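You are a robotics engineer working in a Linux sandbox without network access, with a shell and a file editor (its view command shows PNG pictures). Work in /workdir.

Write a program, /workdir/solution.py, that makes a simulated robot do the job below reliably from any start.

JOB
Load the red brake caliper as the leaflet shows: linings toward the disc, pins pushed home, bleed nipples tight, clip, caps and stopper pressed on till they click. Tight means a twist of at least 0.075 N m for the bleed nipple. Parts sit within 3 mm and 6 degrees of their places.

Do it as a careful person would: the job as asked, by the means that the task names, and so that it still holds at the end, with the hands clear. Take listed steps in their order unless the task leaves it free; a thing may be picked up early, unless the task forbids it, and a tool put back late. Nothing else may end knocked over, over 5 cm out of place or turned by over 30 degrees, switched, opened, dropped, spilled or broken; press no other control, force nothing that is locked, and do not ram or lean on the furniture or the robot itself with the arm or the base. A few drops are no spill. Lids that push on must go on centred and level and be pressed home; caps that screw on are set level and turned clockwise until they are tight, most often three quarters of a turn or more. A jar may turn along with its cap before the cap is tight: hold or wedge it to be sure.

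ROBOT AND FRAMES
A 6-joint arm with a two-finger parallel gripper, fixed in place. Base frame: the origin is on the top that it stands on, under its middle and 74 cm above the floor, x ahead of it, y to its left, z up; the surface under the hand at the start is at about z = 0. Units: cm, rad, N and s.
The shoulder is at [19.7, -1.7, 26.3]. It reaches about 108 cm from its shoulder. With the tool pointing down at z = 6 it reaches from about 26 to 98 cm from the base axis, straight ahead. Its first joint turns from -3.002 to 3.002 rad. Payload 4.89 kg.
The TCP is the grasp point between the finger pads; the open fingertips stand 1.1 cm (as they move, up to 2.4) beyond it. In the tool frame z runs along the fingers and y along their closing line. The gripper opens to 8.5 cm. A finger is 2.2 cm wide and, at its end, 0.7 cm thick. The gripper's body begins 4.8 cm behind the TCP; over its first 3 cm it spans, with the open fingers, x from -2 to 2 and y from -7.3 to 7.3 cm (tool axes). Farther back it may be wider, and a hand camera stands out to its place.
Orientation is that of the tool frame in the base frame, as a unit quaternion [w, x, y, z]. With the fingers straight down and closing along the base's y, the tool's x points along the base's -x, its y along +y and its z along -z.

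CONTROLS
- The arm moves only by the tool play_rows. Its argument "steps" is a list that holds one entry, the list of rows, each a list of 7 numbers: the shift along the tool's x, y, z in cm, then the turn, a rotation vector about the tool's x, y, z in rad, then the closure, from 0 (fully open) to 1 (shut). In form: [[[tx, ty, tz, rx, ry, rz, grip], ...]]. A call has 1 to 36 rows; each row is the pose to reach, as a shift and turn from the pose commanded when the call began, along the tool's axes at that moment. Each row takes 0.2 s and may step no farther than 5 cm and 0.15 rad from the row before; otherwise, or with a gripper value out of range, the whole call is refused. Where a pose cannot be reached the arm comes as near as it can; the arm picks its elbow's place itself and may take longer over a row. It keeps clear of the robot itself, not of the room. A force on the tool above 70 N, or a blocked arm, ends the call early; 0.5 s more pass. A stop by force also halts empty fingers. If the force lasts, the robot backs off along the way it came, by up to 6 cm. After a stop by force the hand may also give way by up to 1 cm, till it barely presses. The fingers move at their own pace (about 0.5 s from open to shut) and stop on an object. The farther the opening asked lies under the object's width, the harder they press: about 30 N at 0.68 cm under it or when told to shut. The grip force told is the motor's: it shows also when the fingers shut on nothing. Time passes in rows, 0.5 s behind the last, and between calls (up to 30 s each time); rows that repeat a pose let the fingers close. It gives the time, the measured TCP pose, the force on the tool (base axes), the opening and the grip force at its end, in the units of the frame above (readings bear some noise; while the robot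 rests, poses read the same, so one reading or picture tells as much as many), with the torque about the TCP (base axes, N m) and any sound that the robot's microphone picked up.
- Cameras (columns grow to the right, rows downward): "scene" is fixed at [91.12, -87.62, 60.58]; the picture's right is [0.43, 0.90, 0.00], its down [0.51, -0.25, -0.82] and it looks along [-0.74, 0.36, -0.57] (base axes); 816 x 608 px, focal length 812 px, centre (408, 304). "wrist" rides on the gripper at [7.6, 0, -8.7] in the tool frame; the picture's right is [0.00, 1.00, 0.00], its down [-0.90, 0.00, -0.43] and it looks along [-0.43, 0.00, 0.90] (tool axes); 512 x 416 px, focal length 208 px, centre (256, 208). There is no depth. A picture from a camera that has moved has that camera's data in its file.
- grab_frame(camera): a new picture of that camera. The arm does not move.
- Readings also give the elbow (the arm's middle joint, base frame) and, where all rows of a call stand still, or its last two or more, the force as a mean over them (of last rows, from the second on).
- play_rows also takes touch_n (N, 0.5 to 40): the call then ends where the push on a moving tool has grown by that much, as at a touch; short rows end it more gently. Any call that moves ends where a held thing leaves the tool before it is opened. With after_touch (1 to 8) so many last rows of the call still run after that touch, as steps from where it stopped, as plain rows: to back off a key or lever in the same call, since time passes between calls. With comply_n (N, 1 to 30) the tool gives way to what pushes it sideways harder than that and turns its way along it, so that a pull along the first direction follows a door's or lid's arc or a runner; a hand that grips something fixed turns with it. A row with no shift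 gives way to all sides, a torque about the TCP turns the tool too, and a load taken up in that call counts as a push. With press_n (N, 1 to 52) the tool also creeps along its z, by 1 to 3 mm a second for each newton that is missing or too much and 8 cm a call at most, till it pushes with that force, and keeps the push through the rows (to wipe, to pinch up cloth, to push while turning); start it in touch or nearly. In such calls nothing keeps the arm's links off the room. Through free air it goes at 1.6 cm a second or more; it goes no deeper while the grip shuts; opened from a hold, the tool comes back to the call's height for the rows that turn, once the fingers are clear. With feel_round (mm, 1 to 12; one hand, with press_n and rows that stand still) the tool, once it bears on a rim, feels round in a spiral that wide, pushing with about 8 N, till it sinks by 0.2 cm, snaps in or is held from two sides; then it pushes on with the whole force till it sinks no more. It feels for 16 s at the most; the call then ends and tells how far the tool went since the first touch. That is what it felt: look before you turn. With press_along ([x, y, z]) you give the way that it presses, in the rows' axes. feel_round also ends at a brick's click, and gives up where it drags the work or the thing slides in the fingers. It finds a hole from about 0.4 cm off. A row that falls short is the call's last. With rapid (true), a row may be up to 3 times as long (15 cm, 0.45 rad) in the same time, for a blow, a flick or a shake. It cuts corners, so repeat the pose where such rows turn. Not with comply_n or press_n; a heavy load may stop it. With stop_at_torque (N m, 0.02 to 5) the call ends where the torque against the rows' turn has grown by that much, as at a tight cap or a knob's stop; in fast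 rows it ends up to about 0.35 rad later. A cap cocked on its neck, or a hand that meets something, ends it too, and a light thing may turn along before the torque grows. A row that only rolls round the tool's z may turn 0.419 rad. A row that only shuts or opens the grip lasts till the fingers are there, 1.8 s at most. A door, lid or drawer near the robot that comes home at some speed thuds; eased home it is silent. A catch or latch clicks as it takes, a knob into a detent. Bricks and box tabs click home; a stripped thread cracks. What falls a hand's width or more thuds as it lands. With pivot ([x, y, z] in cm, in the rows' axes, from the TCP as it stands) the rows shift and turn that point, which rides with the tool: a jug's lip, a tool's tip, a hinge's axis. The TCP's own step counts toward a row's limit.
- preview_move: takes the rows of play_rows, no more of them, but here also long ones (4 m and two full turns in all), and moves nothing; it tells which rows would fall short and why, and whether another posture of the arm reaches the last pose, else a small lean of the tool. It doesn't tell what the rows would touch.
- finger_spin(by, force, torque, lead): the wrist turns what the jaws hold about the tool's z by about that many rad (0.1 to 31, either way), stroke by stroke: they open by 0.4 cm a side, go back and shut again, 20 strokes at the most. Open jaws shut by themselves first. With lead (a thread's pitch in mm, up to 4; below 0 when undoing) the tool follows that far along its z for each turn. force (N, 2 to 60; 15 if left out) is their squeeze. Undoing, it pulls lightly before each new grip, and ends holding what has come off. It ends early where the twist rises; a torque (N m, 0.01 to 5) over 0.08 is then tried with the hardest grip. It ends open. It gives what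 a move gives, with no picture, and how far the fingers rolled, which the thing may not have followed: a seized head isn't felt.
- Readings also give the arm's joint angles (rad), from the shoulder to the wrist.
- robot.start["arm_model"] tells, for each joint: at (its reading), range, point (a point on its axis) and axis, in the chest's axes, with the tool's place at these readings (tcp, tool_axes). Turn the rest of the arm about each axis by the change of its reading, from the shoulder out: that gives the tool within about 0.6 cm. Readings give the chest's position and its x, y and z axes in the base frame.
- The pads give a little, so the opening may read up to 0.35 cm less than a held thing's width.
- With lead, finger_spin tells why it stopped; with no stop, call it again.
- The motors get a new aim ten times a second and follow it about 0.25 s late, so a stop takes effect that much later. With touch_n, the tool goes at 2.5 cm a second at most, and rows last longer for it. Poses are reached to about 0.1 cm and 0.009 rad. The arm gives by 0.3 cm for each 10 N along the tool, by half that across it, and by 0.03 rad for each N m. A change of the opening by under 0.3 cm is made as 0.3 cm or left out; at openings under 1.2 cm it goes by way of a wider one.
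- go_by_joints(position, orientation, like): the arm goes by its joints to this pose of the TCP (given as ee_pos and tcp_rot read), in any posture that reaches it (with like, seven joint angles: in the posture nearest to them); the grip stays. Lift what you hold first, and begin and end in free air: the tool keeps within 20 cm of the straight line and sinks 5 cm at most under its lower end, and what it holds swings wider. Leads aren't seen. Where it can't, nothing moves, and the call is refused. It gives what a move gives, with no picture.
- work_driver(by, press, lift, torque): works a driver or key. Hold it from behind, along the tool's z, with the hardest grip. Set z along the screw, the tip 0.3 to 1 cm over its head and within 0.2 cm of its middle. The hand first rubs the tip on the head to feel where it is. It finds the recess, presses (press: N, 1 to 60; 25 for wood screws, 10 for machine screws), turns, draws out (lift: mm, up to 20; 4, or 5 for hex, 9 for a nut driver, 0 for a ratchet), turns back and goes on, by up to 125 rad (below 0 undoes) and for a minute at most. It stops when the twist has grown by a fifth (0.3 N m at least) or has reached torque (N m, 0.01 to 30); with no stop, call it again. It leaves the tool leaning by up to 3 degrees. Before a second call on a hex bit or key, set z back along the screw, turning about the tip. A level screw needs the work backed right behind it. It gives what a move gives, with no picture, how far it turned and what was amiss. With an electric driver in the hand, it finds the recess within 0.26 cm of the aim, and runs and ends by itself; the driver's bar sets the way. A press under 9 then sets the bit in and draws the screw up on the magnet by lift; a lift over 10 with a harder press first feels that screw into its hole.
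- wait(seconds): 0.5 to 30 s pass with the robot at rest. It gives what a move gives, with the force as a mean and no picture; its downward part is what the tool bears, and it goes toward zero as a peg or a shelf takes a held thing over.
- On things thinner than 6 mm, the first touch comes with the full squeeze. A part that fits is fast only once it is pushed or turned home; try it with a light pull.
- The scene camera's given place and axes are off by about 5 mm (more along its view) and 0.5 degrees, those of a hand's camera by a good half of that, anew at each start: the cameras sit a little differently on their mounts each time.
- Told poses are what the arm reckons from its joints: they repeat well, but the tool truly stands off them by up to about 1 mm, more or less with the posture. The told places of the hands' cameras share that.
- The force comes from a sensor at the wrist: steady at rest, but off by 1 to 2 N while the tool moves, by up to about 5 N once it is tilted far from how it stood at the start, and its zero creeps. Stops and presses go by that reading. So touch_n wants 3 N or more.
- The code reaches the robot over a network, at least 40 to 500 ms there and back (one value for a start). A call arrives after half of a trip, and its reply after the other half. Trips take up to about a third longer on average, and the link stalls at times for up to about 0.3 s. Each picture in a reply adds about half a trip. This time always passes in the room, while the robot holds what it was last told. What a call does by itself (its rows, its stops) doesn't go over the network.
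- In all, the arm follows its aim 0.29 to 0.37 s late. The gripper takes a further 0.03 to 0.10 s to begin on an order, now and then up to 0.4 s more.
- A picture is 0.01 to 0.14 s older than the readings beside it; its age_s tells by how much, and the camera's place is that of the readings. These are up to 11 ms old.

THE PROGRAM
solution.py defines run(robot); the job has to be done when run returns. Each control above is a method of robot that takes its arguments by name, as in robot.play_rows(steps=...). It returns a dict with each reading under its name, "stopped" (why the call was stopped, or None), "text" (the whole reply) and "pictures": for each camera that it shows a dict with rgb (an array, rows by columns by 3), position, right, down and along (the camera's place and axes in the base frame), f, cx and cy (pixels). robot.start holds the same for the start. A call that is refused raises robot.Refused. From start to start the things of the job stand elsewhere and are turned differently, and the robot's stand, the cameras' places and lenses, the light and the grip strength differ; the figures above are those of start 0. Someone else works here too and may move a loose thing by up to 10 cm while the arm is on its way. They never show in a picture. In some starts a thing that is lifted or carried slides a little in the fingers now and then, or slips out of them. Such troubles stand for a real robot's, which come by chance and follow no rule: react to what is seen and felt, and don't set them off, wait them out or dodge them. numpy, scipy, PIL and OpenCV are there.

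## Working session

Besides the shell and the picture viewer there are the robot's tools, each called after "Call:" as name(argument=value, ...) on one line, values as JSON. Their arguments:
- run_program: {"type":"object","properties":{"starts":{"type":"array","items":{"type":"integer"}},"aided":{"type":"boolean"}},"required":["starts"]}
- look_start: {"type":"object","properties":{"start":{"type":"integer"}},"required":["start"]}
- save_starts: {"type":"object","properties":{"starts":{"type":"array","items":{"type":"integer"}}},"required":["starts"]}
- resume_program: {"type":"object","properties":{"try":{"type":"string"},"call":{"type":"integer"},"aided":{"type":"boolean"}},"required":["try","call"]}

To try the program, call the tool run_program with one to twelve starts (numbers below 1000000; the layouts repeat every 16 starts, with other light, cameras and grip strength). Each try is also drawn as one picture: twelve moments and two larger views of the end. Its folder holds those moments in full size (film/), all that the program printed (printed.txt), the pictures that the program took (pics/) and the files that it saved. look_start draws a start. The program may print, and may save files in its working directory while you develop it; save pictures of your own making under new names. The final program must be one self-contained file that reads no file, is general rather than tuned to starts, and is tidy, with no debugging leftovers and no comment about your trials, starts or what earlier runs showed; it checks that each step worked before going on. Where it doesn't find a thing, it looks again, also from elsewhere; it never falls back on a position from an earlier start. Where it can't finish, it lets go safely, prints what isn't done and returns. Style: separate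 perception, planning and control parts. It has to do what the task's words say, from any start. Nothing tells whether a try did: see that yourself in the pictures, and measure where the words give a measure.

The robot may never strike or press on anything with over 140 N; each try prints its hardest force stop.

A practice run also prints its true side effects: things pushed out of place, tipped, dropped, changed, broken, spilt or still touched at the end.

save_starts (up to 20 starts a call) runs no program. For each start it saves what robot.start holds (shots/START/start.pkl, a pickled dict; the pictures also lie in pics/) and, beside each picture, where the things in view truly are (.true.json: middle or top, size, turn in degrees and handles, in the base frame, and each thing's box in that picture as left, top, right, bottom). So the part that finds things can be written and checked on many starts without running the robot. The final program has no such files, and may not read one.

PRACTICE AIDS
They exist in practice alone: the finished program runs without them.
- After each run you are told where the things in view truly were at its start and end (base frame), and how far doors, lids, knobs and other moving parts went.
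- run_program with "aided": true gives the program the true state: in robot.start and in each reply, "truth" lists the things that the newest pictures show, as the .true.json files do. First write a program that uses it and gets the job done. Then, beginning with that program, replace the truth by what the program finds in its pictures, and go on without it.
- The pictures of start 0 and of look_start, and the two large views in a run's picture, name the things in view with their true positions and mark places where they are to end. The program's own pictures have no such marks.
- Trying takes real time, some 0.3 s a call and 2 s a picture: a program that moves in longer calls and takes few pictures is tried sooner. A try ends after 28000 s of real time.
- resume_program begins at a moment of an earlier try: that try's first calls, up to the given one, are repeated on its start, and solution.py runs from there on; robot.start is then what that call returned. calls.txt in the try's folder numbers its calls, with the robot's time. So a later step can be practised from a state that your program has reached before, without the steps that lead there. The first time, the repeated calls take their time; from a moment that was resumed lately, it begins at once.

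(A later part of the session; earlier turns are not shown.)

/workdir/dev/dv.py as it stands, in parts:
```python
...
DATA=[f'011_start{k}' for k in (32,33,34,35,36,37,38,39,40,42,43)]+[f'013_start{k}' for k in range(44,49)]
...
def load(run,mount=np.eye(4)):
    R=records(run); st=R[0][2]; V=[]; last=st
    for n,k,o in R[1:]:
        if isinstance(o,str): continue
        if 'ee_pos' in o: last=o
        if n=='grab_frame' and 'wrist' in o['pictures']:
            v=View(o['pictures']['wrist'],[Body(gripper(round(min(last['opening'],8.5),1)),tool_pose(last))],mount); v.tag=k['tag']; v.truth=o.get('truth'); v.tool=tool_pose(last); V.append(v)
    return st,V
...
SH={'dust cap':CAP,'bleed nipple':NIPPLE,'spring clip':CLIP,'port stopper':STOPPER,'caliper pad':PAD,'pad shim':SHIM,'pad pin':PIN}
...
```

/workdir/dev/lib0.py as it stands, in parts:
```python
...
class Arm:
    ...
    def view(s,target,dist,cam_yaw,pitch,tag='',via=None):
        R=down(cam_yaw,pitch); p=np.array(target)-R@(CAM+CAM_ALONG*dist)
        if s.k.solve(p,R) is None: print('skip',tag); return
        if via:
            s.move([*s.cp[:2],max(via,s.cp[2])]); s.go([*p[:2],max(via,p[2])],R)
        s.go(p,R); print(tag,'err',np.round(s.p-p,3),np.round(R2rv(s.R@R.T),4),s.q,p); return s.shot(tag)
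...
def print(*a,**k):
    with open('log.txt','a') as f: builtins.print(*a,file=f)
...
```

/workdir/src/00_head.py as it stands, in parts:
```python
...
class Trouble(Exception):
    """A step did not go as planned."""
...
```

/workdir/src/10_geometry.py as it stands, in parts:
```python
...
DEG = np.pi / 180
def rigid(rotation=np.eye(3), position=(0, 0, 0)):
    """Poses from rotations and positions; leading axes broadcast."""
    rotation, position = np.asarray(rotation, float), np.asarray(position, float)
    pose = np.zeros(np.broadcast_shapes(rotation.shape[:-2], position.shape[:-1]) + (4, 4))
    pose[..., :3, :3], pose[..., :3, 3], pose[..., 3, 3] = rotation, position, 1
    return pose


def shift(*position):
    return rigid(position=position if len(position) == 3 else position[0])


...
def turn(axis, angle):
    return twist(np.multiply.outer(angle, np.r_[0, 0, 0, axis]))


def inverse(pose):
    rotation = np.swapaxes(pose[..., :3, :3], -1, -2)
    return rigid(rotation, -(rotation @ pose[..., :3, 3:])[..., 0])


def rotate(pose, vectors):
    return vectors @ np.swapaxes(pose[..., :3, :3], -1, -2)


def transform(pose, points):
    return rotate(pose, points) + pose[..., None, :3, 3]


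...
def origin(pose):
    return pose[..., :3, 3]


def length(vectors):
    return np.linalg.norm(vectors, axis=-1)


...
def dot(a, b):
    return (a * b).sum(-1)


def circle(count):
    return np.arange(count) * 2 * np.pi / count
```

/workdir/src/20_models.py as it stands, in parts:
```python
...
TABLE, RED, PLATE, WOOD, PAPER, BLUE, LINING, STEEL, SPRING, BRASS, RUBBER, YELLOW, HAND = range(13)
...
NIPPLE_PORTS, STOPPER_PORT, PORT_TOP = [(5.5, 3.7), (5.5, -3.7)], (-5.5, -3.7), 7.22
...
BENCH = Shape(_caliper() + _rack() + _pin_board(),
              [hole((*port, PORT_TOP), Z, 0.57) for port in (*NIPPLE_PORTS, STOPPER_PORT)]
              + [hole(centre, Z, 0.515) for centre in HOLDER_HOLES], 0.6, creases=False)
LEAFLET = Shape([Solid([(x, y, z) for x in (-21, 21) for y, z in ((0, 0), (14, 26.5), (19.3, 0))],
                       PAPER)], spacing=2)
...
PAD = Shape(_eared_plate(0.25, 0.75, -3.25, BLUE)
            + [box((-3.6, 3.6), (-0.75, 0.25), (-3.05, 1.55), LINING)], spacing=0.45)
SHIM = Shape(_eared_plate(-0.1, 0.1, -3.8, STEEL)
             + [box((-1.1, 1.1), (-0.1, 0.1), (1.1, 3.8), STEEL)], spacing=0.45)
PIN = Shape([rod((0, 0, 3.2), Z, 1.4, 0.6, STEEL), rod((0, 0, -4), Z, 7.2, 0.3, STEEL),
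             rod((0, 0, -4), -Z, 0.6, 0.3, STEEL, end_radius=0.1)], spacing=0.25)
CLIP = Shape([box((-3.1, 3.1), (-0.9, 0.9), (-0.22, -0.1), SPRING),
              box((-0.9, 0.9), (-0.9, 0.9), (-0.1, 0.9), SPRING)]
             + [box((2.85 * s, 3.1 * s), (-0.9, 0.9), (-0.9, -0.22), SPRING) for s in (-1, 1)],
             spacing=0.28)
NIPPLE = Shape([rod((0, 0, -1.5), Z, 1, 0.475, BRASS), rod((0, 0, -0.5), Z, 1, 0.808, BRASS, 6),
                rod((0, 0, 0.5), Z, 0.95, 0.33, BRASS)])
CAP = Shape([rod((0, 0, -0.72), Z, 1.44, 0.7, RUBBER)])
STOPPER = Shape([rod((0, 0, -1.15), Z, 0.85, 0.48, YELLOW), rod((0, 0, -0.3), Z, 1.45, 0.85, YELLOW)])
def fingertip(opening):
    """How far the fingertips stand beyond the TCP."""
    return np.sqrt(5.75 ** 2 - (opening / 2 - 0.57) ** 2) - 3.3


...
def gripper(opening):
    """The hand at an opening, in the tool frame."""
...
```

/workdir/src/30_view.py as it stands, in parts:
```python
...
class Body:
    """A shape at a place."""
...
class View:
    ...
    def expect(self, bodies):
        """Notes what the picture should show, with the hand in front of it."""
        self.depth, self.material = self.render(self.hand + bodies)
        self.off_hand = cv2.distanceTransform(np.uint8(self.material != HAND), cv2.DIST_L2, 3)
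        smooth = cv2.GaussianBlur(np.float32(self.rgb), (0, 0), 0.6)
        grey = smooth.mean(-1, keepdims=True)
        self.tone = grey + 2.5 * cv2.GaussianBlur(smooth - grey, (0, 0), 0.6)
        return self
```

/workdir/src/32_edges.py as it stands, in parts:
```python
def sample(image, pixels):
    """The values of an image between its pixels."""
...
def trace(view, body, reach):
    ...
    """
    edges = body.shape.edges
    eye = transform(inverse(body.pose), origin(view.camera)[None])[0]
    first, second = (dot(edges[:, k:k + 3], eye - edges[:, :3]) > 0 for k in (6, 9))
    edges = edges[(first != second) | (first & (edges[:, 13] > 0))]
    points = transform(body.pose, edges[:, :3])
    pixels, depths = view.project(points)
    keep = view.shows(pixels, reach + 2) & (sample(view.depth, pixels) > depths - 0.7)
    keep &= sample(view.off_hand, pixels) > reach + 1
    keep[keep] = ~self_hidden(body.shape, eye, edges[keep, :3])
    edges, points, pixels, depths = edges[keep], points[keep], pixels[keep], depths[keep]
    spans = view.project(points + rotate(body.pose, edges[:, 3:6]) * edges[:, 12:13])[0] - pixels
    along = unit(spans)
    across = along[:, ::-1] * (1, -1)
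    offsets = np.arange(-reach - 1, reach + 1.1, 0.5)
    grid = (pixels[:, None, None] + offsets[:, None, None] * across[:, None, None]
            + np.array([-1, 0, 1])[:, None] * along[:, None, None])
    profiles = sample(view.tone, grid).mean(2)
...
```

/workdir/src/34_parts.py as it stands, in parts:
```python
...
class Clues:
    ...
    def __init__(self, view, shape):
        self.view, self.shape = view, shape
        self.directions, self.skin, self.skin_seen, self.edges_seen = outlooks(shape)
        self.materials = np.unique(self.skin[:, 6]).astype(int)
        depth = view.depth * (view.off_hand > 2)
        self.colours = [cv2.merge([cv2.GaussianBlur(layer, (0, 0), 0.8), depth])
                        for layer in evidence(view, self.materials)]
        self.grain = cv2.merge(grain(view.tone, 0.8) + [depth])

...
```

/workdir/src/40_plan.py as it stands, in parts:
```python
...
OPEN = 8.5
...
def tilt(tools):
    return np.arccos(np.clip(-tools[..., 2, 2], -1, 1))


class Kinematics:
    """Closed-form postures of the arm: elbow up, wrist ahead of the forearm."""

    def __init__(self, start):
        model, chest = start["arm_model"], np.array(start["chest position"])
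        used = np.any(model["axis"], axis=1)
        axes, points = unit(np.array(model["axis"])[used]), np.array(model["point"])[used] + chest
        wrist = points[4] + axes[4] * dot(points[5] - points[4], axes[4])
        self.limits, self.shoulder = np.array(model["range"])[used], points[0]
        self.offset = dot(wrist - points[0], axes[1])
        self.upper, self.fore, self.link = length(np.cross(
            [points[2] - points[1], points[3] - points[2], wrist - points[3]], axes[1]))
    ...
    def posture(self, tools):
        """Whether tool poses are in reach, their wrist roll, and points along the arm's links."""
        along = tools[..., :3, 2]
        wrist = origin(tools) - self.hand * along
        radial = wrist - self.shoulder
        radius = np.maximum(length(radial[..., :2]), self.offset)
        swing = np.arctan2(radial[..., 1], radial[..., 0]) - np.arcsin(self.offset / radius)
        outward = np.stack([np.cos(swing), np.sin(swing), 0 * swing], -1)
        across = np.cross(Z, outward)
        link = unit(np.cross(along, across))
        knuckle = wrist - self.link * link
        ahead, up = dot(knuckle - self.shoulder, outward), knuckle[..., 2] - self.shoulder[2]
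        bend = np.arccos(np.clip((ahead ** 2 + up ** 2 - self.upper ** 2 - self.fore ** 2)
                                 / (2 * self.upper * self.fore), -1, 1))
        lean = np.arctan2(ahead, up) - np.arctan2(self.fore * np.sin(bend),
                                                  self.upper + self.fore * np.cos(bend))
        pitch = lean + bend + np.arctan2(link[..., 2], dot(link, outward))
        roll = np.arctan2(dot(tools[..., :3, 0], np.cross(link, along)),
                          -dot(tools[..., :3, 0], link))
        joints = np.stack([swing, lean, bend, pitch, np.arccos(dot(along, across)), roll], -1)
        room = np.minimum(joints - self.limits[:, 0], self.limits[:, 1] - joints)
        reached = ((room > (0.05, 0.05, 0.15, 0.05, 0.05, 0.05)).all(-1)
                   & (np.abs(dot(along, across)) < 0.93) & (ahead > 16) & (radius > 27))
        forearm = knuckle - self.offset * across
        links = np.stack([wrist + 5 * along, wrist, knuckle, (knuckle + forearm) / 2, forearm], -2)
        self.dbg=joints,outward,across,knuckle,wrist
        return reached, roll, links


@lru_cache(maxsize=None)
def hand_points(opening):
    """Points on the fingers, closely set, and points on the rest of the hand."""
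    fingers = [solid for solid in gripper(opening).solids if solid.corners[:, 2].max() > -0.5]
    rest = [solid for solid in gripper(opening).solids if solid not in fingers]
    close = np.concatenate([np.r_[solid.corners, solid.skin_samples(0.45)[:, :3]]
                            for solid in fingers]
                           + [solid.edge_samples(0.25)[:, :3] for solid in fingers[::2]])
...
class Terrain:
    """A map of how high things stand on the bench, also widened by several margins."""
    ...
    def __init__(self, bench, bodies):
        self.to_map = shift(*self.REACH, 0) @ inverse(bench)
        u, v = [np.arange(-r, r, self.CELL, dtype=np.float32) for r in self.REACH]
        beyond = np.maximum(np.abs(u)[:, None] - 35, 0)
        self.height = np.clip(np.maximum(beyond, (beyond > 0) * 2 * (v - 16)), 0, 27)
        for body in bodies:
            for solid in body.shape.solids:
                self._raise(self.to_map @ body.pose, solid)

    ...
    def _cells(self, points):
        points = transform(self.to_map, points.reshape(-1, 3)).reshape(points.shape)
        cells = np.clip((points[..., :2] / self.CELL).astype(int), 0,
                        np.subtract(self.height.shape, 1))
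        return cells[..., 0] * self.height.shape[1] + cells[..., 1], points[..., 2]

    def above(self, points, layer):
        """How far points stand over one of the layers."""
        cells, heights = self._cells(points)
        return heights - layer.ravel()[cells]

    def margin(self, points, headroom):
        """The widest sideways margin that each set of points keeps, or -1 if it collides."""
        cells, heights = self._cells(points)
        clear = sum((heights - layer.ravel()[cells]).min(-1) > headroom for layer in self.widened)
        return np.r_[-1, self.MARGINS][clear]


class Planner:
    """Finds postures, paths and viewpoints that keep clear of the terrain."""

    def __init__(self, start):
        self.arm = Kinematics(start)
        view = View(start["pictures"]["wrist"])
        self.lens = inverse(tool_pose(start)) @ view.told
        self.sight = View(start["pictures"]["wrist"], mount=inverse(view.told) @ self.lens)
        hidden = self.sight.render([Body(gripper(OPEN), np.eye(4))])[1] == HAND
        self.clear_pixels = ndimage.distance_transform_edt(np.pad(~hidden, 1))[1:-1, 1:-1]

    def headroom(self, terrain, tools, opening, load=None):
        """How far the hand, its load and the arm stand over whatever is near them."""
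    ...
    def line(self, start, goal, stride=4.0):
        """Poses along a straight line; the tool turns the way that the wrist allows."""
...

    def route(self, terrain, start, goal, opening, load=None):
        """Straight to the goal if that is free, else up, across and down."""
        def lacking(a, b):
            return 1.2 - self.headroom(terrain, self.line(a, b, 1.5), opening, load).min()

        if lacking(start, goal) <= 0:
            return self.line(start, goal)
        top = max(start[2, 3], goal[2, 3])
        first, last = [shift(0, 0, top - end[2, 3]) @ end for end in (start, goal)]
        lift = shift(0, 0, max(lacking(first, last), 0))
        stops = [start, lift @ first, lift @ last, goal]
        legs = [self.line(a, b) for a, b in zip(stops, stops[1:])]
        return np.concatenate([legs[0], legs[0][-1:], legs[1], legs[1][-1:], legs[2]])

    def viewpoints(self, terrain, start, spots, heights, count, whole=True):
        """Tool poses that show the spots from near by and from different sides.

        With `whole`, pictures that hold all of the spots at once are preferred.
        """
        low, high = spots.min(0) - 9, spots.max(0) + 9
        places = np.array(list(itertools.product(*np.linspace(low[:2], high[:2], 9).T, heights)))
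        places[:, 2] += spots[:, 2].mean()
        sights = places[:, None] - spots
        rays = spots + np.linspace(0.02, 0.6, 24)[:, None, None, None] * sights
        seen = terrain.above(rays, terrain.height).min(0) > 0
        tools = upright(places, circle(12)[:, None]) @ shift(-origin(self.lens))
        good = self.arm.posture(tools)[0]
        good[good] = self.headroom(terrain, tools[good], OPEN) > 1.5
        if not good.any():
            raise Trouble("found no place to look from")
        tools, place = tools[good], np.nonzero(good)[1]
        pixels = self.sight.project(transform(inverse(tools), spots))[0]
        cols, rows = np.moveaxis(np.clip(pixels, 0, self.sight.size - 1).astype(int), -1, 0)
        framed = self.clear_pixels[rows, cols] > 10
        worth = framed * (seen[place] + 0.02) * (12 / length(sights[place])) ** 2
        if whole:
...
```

```bash
cd /workdir && python3 - <<'E'
s=open('src/40_plan.py').read()
a=s.index('        reached = ((room'); b=s.index('@lru_cache(maxsize=None)\ndef hand_points')
s=s[:a]+'''        forearm = knuckle - self.offset * across
        to_mast = (self.MAST - self.shoulder)[:2]
        nearest = np.clip(outward[..., :2] @ to_mast, self.upper * np.sin(lean), ahead)
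        camera = origin(tools) + 8 * (tools[..., :3, 0] - along)
        spare = np.min([(room - (0.05, 0.05, 0.15, 0.05, 0.05, 0.05)).min(-1) * 20,
                        length(nearest[..., None] * outward[..., :2] - to_mast) - 10.3,
                        length((camera - self.MAST)[..., :2]) - 19, ahead - 16, radius - 27,
                        (3.35 - bend - 0.3 * pitch) * 20, (0.88 - np.abs(dot(along, across))) * 20], 0)
        links = np.stack([wrist + 5 * along, wrist, knuckle, (knuckle + forearm) / 2, forearm], -2)
        return spare, roll, links


'''+s[b:]
s=s.replace('''    """Closed-form postures of the arm: elbow up, wrist ahead of the forearm."""
''','''    """Closed-form postures of the arm: elbow up, wrist ahead of the forearm."""
    MAST = np.array([-9, -16, 0])
''').replace('''"""Whether tool poses are in reach, their wrist roll, and points along the arm's links."""''','''"""For tool poses: the reach to spare (cm), the wrist's roll, and points on the links."""''')
a=s.index('    def margin(self'); b=s.index('class Planner')
s=s[:a]+'''    def grade(self, points, headroom):
        """How many of the margins each set of points keeps; none means that it collides."""
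        cells, heights = self._cells(points)
        return sum((heights - layer.ravel()[cells]).min(-1) > headroom for layer in self.widened)


'''+s[b:]
s=s.replace('''        self.to_map = shift(*self.REACH, 0) @ inverse(bench)
''','''        self.bench, self.to_map = bench, shift(*self.REACH, 0) @ inverse(bench)
''')
s=s.replace('''        self.arm = Kinematics(start)
''','''        self.arm, self.shunned = Kinematics(start), []
''')
a=s.index('    def route(self'); b=s.index('    def viewpoints')
s=s[:a]+'''    def routes(self, terrain, start, goal, opening, load=None):
        """Ways to a pose: straight if that is free, else up, across and down, or by a detour."""
        def join(stops, stride=4.0):
            legs = [self.line(a, b, stride) for a, b in zip(stops, stops[1:])]
            return np.concatenate([np.r_[leg, leg[-1:]] for leg in legs])

        def lacking(stops):
            return 1.2 - self.headroom(terrain, join(stops, 1.5), opening, load).min()

        if lacking([start, goal]) <= 0 and self.arm.posture(self.line(start, goal))[0].min() > -0.5:
            yield join([start, goal])
        top = max(start[2, 3], goal[2, 3])
        first, last = [shift(0, 0, top - end[2, 3]) @ end for end in (start, goal)]
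        hub = origin(terrain.bench @ shift(0, -14, top))
        for stops in ([first, last], [first, rigid(first[:3, :3], origin(last)), last],
                      [first, rigid(last[:3, :3], origin(first)), last],
                      [first, rigid(first[:3, :3], hub), rigid(last[:3, :3], hub), last]):
            lift = shift(0, 0, max(lacking(stops), 0))
            path = join([start, *lift @ np.array(stops), goal])
            if self.arm.posture(path)[0].min() > min(self.arm.posture(start)[0], 0) - 1:
                yield path

    def distaste(self, tools):
        """A cost for tool poses close to those that went wrong before."""
        cost = np.zeros(tools.shape[:-2])
        for other in self.shunned:
            apart = length(origin(tools) - origin(other)) / 2 + length(
                (tools - other)[..., :3, :3].reshape(cost.shape + (9,))) / 0.6
            cost += 4 * np.exp(-apart ** 2)
        return cost

'''+s[b:]
s=s.replace("good = self.arm.posture(tools)[0]\n","good = (self.arm.posture(tools)[0] > 0.5) & (self.distaste(tools) < 1)\n")
open('src/40_plan.py','w').write(s)

s=open('src/30_view.py').read()
s=s.replace('''        self.off_hand = cv2.distanceTransform(np.uint8(self.material != HAND), cv2.DIST_L2, 3)
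''','''        hand = np.where(self.material == HAND, self.depth, np.inf)
        self.depth = np.minimum(self.depth, cv2.erode(hand, np.ones((5, 5), np.uint8)))
''')
open('src/30_view.py','w').write(s)
s=open('src/32_edges.py').read()
s=s.replace('''    keep &= sample(view.off_hand, pixels) > reach + 1
''','')
open('src/32_edges.py','w').write(s)
s=open('src/34_parts.py').read()
s=s.replace('''        depth = view.depth * (view.off_hand > 2)
''','').replace("0.8), depth])","0.8), view.depth])").replace("+ [depth])","+ [view.depth])").replace("view.depth * (view.off_hand > 2)","view.depth")
open('src/34_parts.py','w').write(s)
E
cat > src/42_grips.py <<'E'
@dataclass(frozen=True)
class Faces:
    """Two opposite faces by which a part can be taken.

    They lie in a frame whose y is the closing line; `bearing` holds their extent along its x
    and z, and the fingers are aimed at the anchors.
    """
    frame: np.ndarray
    width: float
    bearing: tuple
    anchors: tuple = ((0, 0),)
    angles: int = 24
    flaw: float = 0

    def grips(self, shape):
        """Tool poses in the part's frame that hold well and leave the part room, and their flaws."""
        (x0, x1), (z0, z1) = self.bearing
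        face = np.mgrid[x0:x1 + 0.01:0.1, :1, z0:z1 + 0.01:0.1].reshape(3, -1).T
        tip = fingertip(self.width)
        aims = [shift(x, 0, z) for x, z in self.anchors]
        offsets = [shift(side, 0, depth - tip) for side in (-0.7, -0.35, 0, 0.35, 0.7)
                   for depth in (0.05, 0.25, 0.45, 0.75, 1.1, 1.6)]
        tools = (np.array(aims)[:, None, None] @ turn(Y, circle(self.angles))[:, None]
                 @ np.array(offsets)).reshape(-1, 4, 4)
        points = transform(inverse(tools), face)
        inset = np.minimum(1.1 - np.abs(points[..., 0]), np.minimum(tip - points[..., 2], 3.5 - tip + points[..., 2]))
        covered = np.clip(inset / 0.4, 0, 1)
        count = covered.sum(1) + 1e-6
        middle = covered @ face / count[:, None]
        span = np.sqrt(12 * (covered @ dot(face, face) / count - dot(middle, middle)).clip(0))
        flaws = (self.flaw + 3 * (1 - np.minimum(span / min(1.5, np.hypot(x1 - x0, z1 - z0)), 1))
                 + 3 * (1 - covered.max(1)) + 0.5 * (1 - count / count.max())
                 + 0.3 * np.abs(transform(inverse(tools), middle[:, None])[:, 0, 0]))
        good = (span > 0.35) & (inset.max(1) > 0.12)
        tools, flaws = self.frame @ tools[good], flaws[good]
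        skin = transform(inverse(tools), shape.skin[::len(shape.skin) // 250 + 1, :3])
        hand = gripper(self.width + 0.3).solids
        free = ~np.any([solid.holds(skin, 0.1).any(1) for solid in hand], 0)
        return tools[free], flaws[free]


@dataclass(eq=False)
class Kind:
    """A kind of part: how it can be held and laid down, and how it goes into the caliper."""
    name: str
    shape: Shape
    faces: list
    turns: int                  # how many turns about its z leave it the same
    rests: list                 # the ways in which it lies still on the table
    seats: list                 # its places in the bench frame
    entry: float                # how far before its seat it first meets the caliper
    releases: tuple             # how far before its seat the fingers may let go
    way: np.ndarray = field(default_factory=lambda: -Z)

    @cached_property
    def grips(self):
        """Tool poses in the part's frame, the widths that they hold, and their flaws."""
        sets = [(*faces.grips(self.shape), faces.width) for faces in self.faces]
        return (np.concatenate([tools for tools, _, _ in sets]),
                np.concatenate([np.full(len(tools), width) for tools, _, width in sets]),
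                np.concatenate([flaws for _, flaws, _ in sets]))

    @cached_property
    def symmetries(self):
        return turn(Z, circle(self.turns))


def _kinds():
    same, about, sideways = np.eye(4), turn(Z, np.pi), turn(Z, np.pi / 2)
    face_up, face_down, lying = turn(X, np.pi / 2), turn(X, -np.pi / 2), turn(Y, np.pi / 2)

    def waist(width, low, high, flaw=0):
        return Faces(shift(0, 0, (low + high) / 2), width, ((0, 0), ((low - high) / 2, (high - low) / 2)), flaw=flaw)

    def ends(width, radius):
        return [Faces(frame, width, ((-radius, radius),) * 2, angles=1, flaw=2)
                for frame in (face_up, face_down)]

    plate = ((0, 1), (0, -2.6), (-3, -0.7), (3, -0.7))
    pad = Kind("pad", PAD, [
        *[Faces(frame, 1.5, ((-3.5, 3.5), (-3, 1.5)), plate) for frame in (same, about)],
        *[Faces(shift(0, 0.5, 0) @ frame, 7.8, ((-0.2, 0.2), (-3.2, 1.7)), ((0, 0.9), (0, -0.7)), flaw=2)
          for frame in (sideways, sideways @ about)]],
        1, [face_up, face_down], [shift(0, -1.4, 5.25) @ about, shift(0, 1.4, 5.25)], 4.2,
        (0.4, 0.7, 1.1, 1.6, 2.2))
    shim = Kind("shim", SHIM, [
        Faces(same, 0.2, ((-1.1, 1.1), (1.3, 3.8)), ((0, 3),)),
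        Faces(same, 0.2, ((-3.9, 3.9), (-3.8, 1.2)), plate[1:], flaw=1)],
        2, [face_up], [shift(0, -2.28, 5.8), shift(0, 2.28, 5.8)], 4.2, (0, 0.5, 1, 1.6, 2.2))
    pin = Kind("pin", PIN, [waist(1.2, 3.2, 4.6), waist(0.6, -1, 2.5, flaw=3)], 24, [lying],
               [shift(x, -0.4, 7.7) @ face_up for x in (-2.4, 2.4)], 7.8, (0, 0.4, 1), Y)
    clip = Kind("clip", CLIP, [
        Faces(shift(0, 0, 0.4) @ sideways, 1.8, ((-0.8, 0.8), (-0.5, 0.5))),
        Faces(shift(0, 0, 0.3), 1.8, ((-0.8, 0.8), (-0.5, 0.6)), flaw=1),
        Faces(shift(0, 0, -0.5) @ sideways, 6.2, ((-0.9, 0.9), (-0.4, 0.4)), flaw=3)],
        2, [same, face_up], [shift(0, 0, 8.3)], 0.7, (-0.1,))
    nipple = Kind("bleed nipple", NIPPLE, [waist(1.6, -0.5, 0.5), *ends(2.95, 0.3)], 24, [lying],
                  [shift(*port, 7.8) for port in NIPPLE_PORTS], 0.92, (0.3, 0.45, 0.6))
    cap = Kind("cap", CAP, [waist(1.4, -0.7, 0.7), *ends(1.45, 0.5)], 24, [same, lying],
               [shift(*port, 9.1) for port in NIPPLE_PORTS], 0.9, (-0.1,))
    stopper = Kind("stopper", STOPPER, [waist(1.7, -0.3, 1.1), *ends(2.3, 0.4)], 24, [lying],
                   [shift(*STOPPER_PORT, 7.5)], 0.87, (0.1, 0.3, 0.5))
    return pad, shim, pin, clip, nipple, cap, stopper


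KINDS = _kinds()


@dataclass
class Transfer:
    """One pick and place: the grip, and the part's pose before and after."""
    grip: np.ndarray
    width: float
    opening: float
    source: np.ndarray
    target: np.ndarray
    release: float | None       # None where the part is only laid down for a better grip


class GripPlanner:
    """Chooses how to take a part so that it can be put in, by way of the table if need be."""
    NARROWNESS = np.array([np.inf, 6, 3, 1.2, 0.3, 0, 0])

    def __init__(self, planner):
        self.planner, self.arm = planner, planner.arm

    def crowding(self, terrain, tools, opening):
        """A cost for how close the hand comes to anything."""
        close, wide = hand_points(round(opening, 2))
        fingers = terrain.grade(transform(tools, close), 0.07)
        cost, free = self.NARROWNESS[fingers], fingers > 0
        body = terrain.grade(transform(tools[free], wide), 0.35)
        cost[free] += self.NARROWNESS[np.maximum(body - 1, np.minimum(body, 1))]
        return cost

    def strain(self, terrain, tools, level):
        """A cost for slanted poses, and for those at the end of the arm's reach."""
        cost = 0.6 * (tilt(tools) / (45 * DEG)) ** 2 + level * (tools[..., 2, 1] / 0.26) ** 2
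        spare, _, links = self.arm.posture(tools)
        spare = np.minimum(spare, self.arm.posture(shift(0, 0, 7) @ tools)[0])
        clear = terrain.above(links, terrain.arm_layer).min(-1) > 0
        cost += np.clip(2 - spare, 0, 2) + self.planner.distaste(tools)
        return np.where(clear & (spare > 0), cost, np.inf)

    def costs(self, kind, pose, terrain, around, gaps, level, among=None):
        """Per grip and symmetry: the cost of holding a part at a pose, and the best opening.

        `around` is the terrain that the open fingers have to keep clear of.
        """
        grips, widths, _ = kind.grips
        tools = pose @ kind.symmetries @ grips[:, None]
        costs, openings = np.full(tools.shape[:2], np.inf), np.zeros(tools.shape[:2])
        fair = (tilt(tools) < 62 * DEG) & (np.abs(tools[..., 2, 1]) < 0.6 / level)
        if among is not None:
            fair &= among[:, None]
        for width in np.unique(widths):
            tips = list(itertools.product((-1.1, 1.1), (-width / 2, width / 2), [fingertip(width)]))
            chosen = fair & (widths == width)[:, None]
            chosen[chosen] = terrain.grade(transform(tools[chosen], np.array(tips)), 0.07) > 0
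            costs[chosen] = self.strain(terrain, tools[chosen], level)
            chosen &= costs < np.inf
            choices = np.minimum(width + np.array(gaps), OPEN).clip(1.3)
            opened = np.array([self.crowding(around, tools[chosen], each) for each in choices])
            costs[chosen] += np.maximum(self.crowding(terrain, tools[chosen], width), opened.min(0))
            openings[chosen] = choices[opened.argmin(0)]
        return costs, openings

    def free_spot(self, terrain, near):
        """A bare place on the table in front of the caliper."""
        spots = transform(terrain.bench, np.mgrid[-14:18, -20:-11, :1].reshape(3, -1).T)
        room = terrain.above(spots, -ndimage.distance_transform_edt(terrain.height == 0) * terrain.CELL)
        return spots[np.argmax(np.minimum(room, 7) - 0.03 * length(spots - near))]

    def transfer(self, kind, pose, seat, terrain, around):
        """The next pick and place on a part's way to its seat."""
        grips, widths, flaws = kind.grips
        pose = level_roll(pose) if kind.turns > 2 else pose
        picks, openings = self.costs(kind, pose, terrain, around, (0.7, 1.4), 1)
        first = picks.min(1) + flaws
        places = [(seat, release) for release in kind.releases]
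        way = rotate(terrain.bench, kind.way)
        tables = [self.costs(kind, shift(-release * way) @ seat, terrain, terrain, (0.5,), 6)[0]
                  + 2 * (release - kind.releases[0]) for release in kind.releases]
        ahead = np.min(tables, (0, 2))
        if (first + ahead).min() > first.min() + (ahead + flaws).min() + 4 or first.min() > 7:
            spot = self.free_spot(terrain, origin(seat))
            stages = [shift(spot - Z * rotate(rest, kind.shape.corners)[:, 2].min())
                      @ turn(Z, heading) @ rest for rest in kind.rests
                      for heading in circle(1 if kind.turns > 2 and rest[2, 2] > 0.9 else 8)]
            holds = [self.costs(kind, stage, terrain, terrain, (1,), 6)[0] for stage in stages]
            for _ in range(3):
                onward = [hold + 4 + (hold.min(1) + flaws + ahead).min() for hold in holds]
                ahead = np.minimum(ahead, np.min(onward, (0, 2)))
            places, tables = places + [(stage, None) for stage in stages], tables + onward
        best = np.argmin(first + ahead)
        if first[best] + ahead[best] == np.inf:
            raise Trouble(f"found no way to take the {kind.name}")
        taken, options = picks[best].argmin(), np.array(tables)[:, best]
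        place, turned = np.unravel_index(options.argmin(), options.shape)
        self.dbg = first[best], ahead[best], flaws[best]
        return Transfer(grips[best], widths[best], openings[best, taken], pose @ kind.symmetries[taken],
                        places[place][0] @ kind.symmetries[turned], places[place][1])


def level_roll(pose):
    """The pose of a round part, rolled about its axis till its y is level."""
    return pose @ turn(Z, np.arctan2(pose[2, 1], pose[2, 0]))


E
cat > dev/t_plan.py <<'E'
from dv import *
res=pickle.load(open('/workdir/tmp/loc.pkl','rb')); LF=pickle.load(open('/workdir/tmp/leaf.pkl','rb')); C=pickle.load(open('/workdir/tmp/cal.pkl','rb'))
for k in KINDS: t0=time.time(); print(k.name,len(k.grips[0]),'%.1fs'%(time.time()-t0),end='; ')
print()
for run in [r for r in DATA if len(sys.argv)<2 or r[-2:] in sys.argv]:
    st=pickle.load(open(f'/workdir/runs/{run}/rec.pkl','rb'))[2]; B=C[run][1]; gp=GripPlanner(Planner(st))
    parts=[Body(PAD,B@shift(-18.5,v,4.05)) for v in(-4.1,.7)]+[Body(SHIM,B@shift(-18.5,v,4.6)) for v in(5.7,9.9)]+[Body(PIN,B@shift(u,6.4,2.3)@turn(X,np.pi/2)) for u in(15,18.6)]
    for (r,t),(pose,*_) in res.items():
        if r==run:
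            if t.startswith('dust') and pose[2,2]<-.5 and run[-2:]!='33': pose=pose@turn(X,np.pi)
            parts.append(Body(SH[t.split('|')[0]],pose))
    o=[]; t0=time.time()
    for k in KINDS:
        for p,seat in zip([p for p in parts if p.shape is k.shape],k.seats):
            others=[Body(BENCH,B),Body(LEAFLET,LF[run])]+[q for q in parts if q is not p]; s=k.name[-3:]
            for it in range(5):
                try: T=gp.transfer(k,p.pose,B@seat,Terrain(B,others),Terrain(B,others+[p]))
                except Trouble: s+=' NONE'; break
                p.pose=T.target
                s+=' [%.0f>%.0f w%.1f %.1f+%.1f%s]'%(tilt(T.source@T.grip)/DEG,tilt(T.target@T.grip)/DEG,T.width,gp.dbg[0],gp.dbg[1],'' if T.release is None else ' r%.1f'%T.release)
                if T.release is not None: break
            p.pose=B@seat; o.append(s)
    print(run[-2:],'%.0fs'%(time.time()-t0),*(o if len(sys.argv)>1 else o[6:]))
E
cd dev; python3 t_plan.py 32 33
```

```text
pad 7942 2.5s; shim 2436 0.9s; pin 1175 0.2s; clip 1471 0.5s; bleed nipple 766 0.1s; cap 766 0.2s; stopper 766 0.2s; 
32 13s pad [0>0 w1.5 0.7+0.3 r0.4] pad [0>0 w1.5 0.7+0.9 r0.7] him [0>0 w0.2 0.6+0.0 r0.0] him [0>0 w0.2 0.6+0.0 r0.0] pin [0>0 w1.2 0.6+2.0 r0.4] pin [0>0 w1.2 0.6+2.0 r0.4] lip [17>15 w1.8 1.3+0.4 r-0.1] ple NONE ple [44>45 w1.6 2.9+1.2 r0.6] cap [3>0 w1.4 1.2+1.2 r-0.1] cap [0>0 w1.4 1.8+1.2 r-0.1] per [33>60 w1.7 2.9+1.9 r0.5]
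33 16s pad [0>0 w1.5 0.7+0.3 r0.4] pad [0>0 w1.5 0.7+0.9 r0.7] him [0>0 w0.2 0.6+0.0 r0.0] him [0>0 w0.2 0.7+0.0 r0.0] pin [0>0 w1.2 0.6+2.0 r0.4] pin [0>0 w1.2 0.6+2.0 r0.4] lip [1>0 w1.8 0.6+0.0 r-0.1] ple [28>60 w1.6 3.2+1.7 r0.6] ple [30>45 w1.6 5.4+2.1 r0.5] cap NONE cap [6>0 w1.4 1.2+1.2 r-0.1] per [5>0 w1.7 0.3+7.5] [30>60 w1.7 2.5+1.4 r0.1]
```

```bash
cd /workdir && wc -l src/*.py dev/*.py
```

```text
    25 src/00_head.py
    75 src/10_geometry.py
   198 src/20_models.py
    89 src/30_view.py
   107 src/32_edges.py
   232 src/34_parts.py
    65 src/36_bench.py
   253 src/40_plan.py
   209 src/42_grips.py
    64 src/50_hand.py
    37 dev/ba.py
    48 dev/dv.py
    30 dev/e1.py
    34 dev/e2.py
    18 dev/e3.py
    39 dev/e4.py
    22 dev/e5.py
    55 dev/e6.py
    21 dev/e7.py
    15 dev/e8.py
    18 dev/fake.py
     7 dev/lay.py
   124 dev/lib0.py
    59 dev/meas.py
     9 dev/mont.py
    20 dev/rec.py
    27 dev/rect.py
    18 dev/t_cal.py
    21 dev/t_find.py
    18 dev/t_loc.py
    23 dev/t_plan.py
    11 dev/t_scene.py
    20 dev/t_v.py
  2011 total
```

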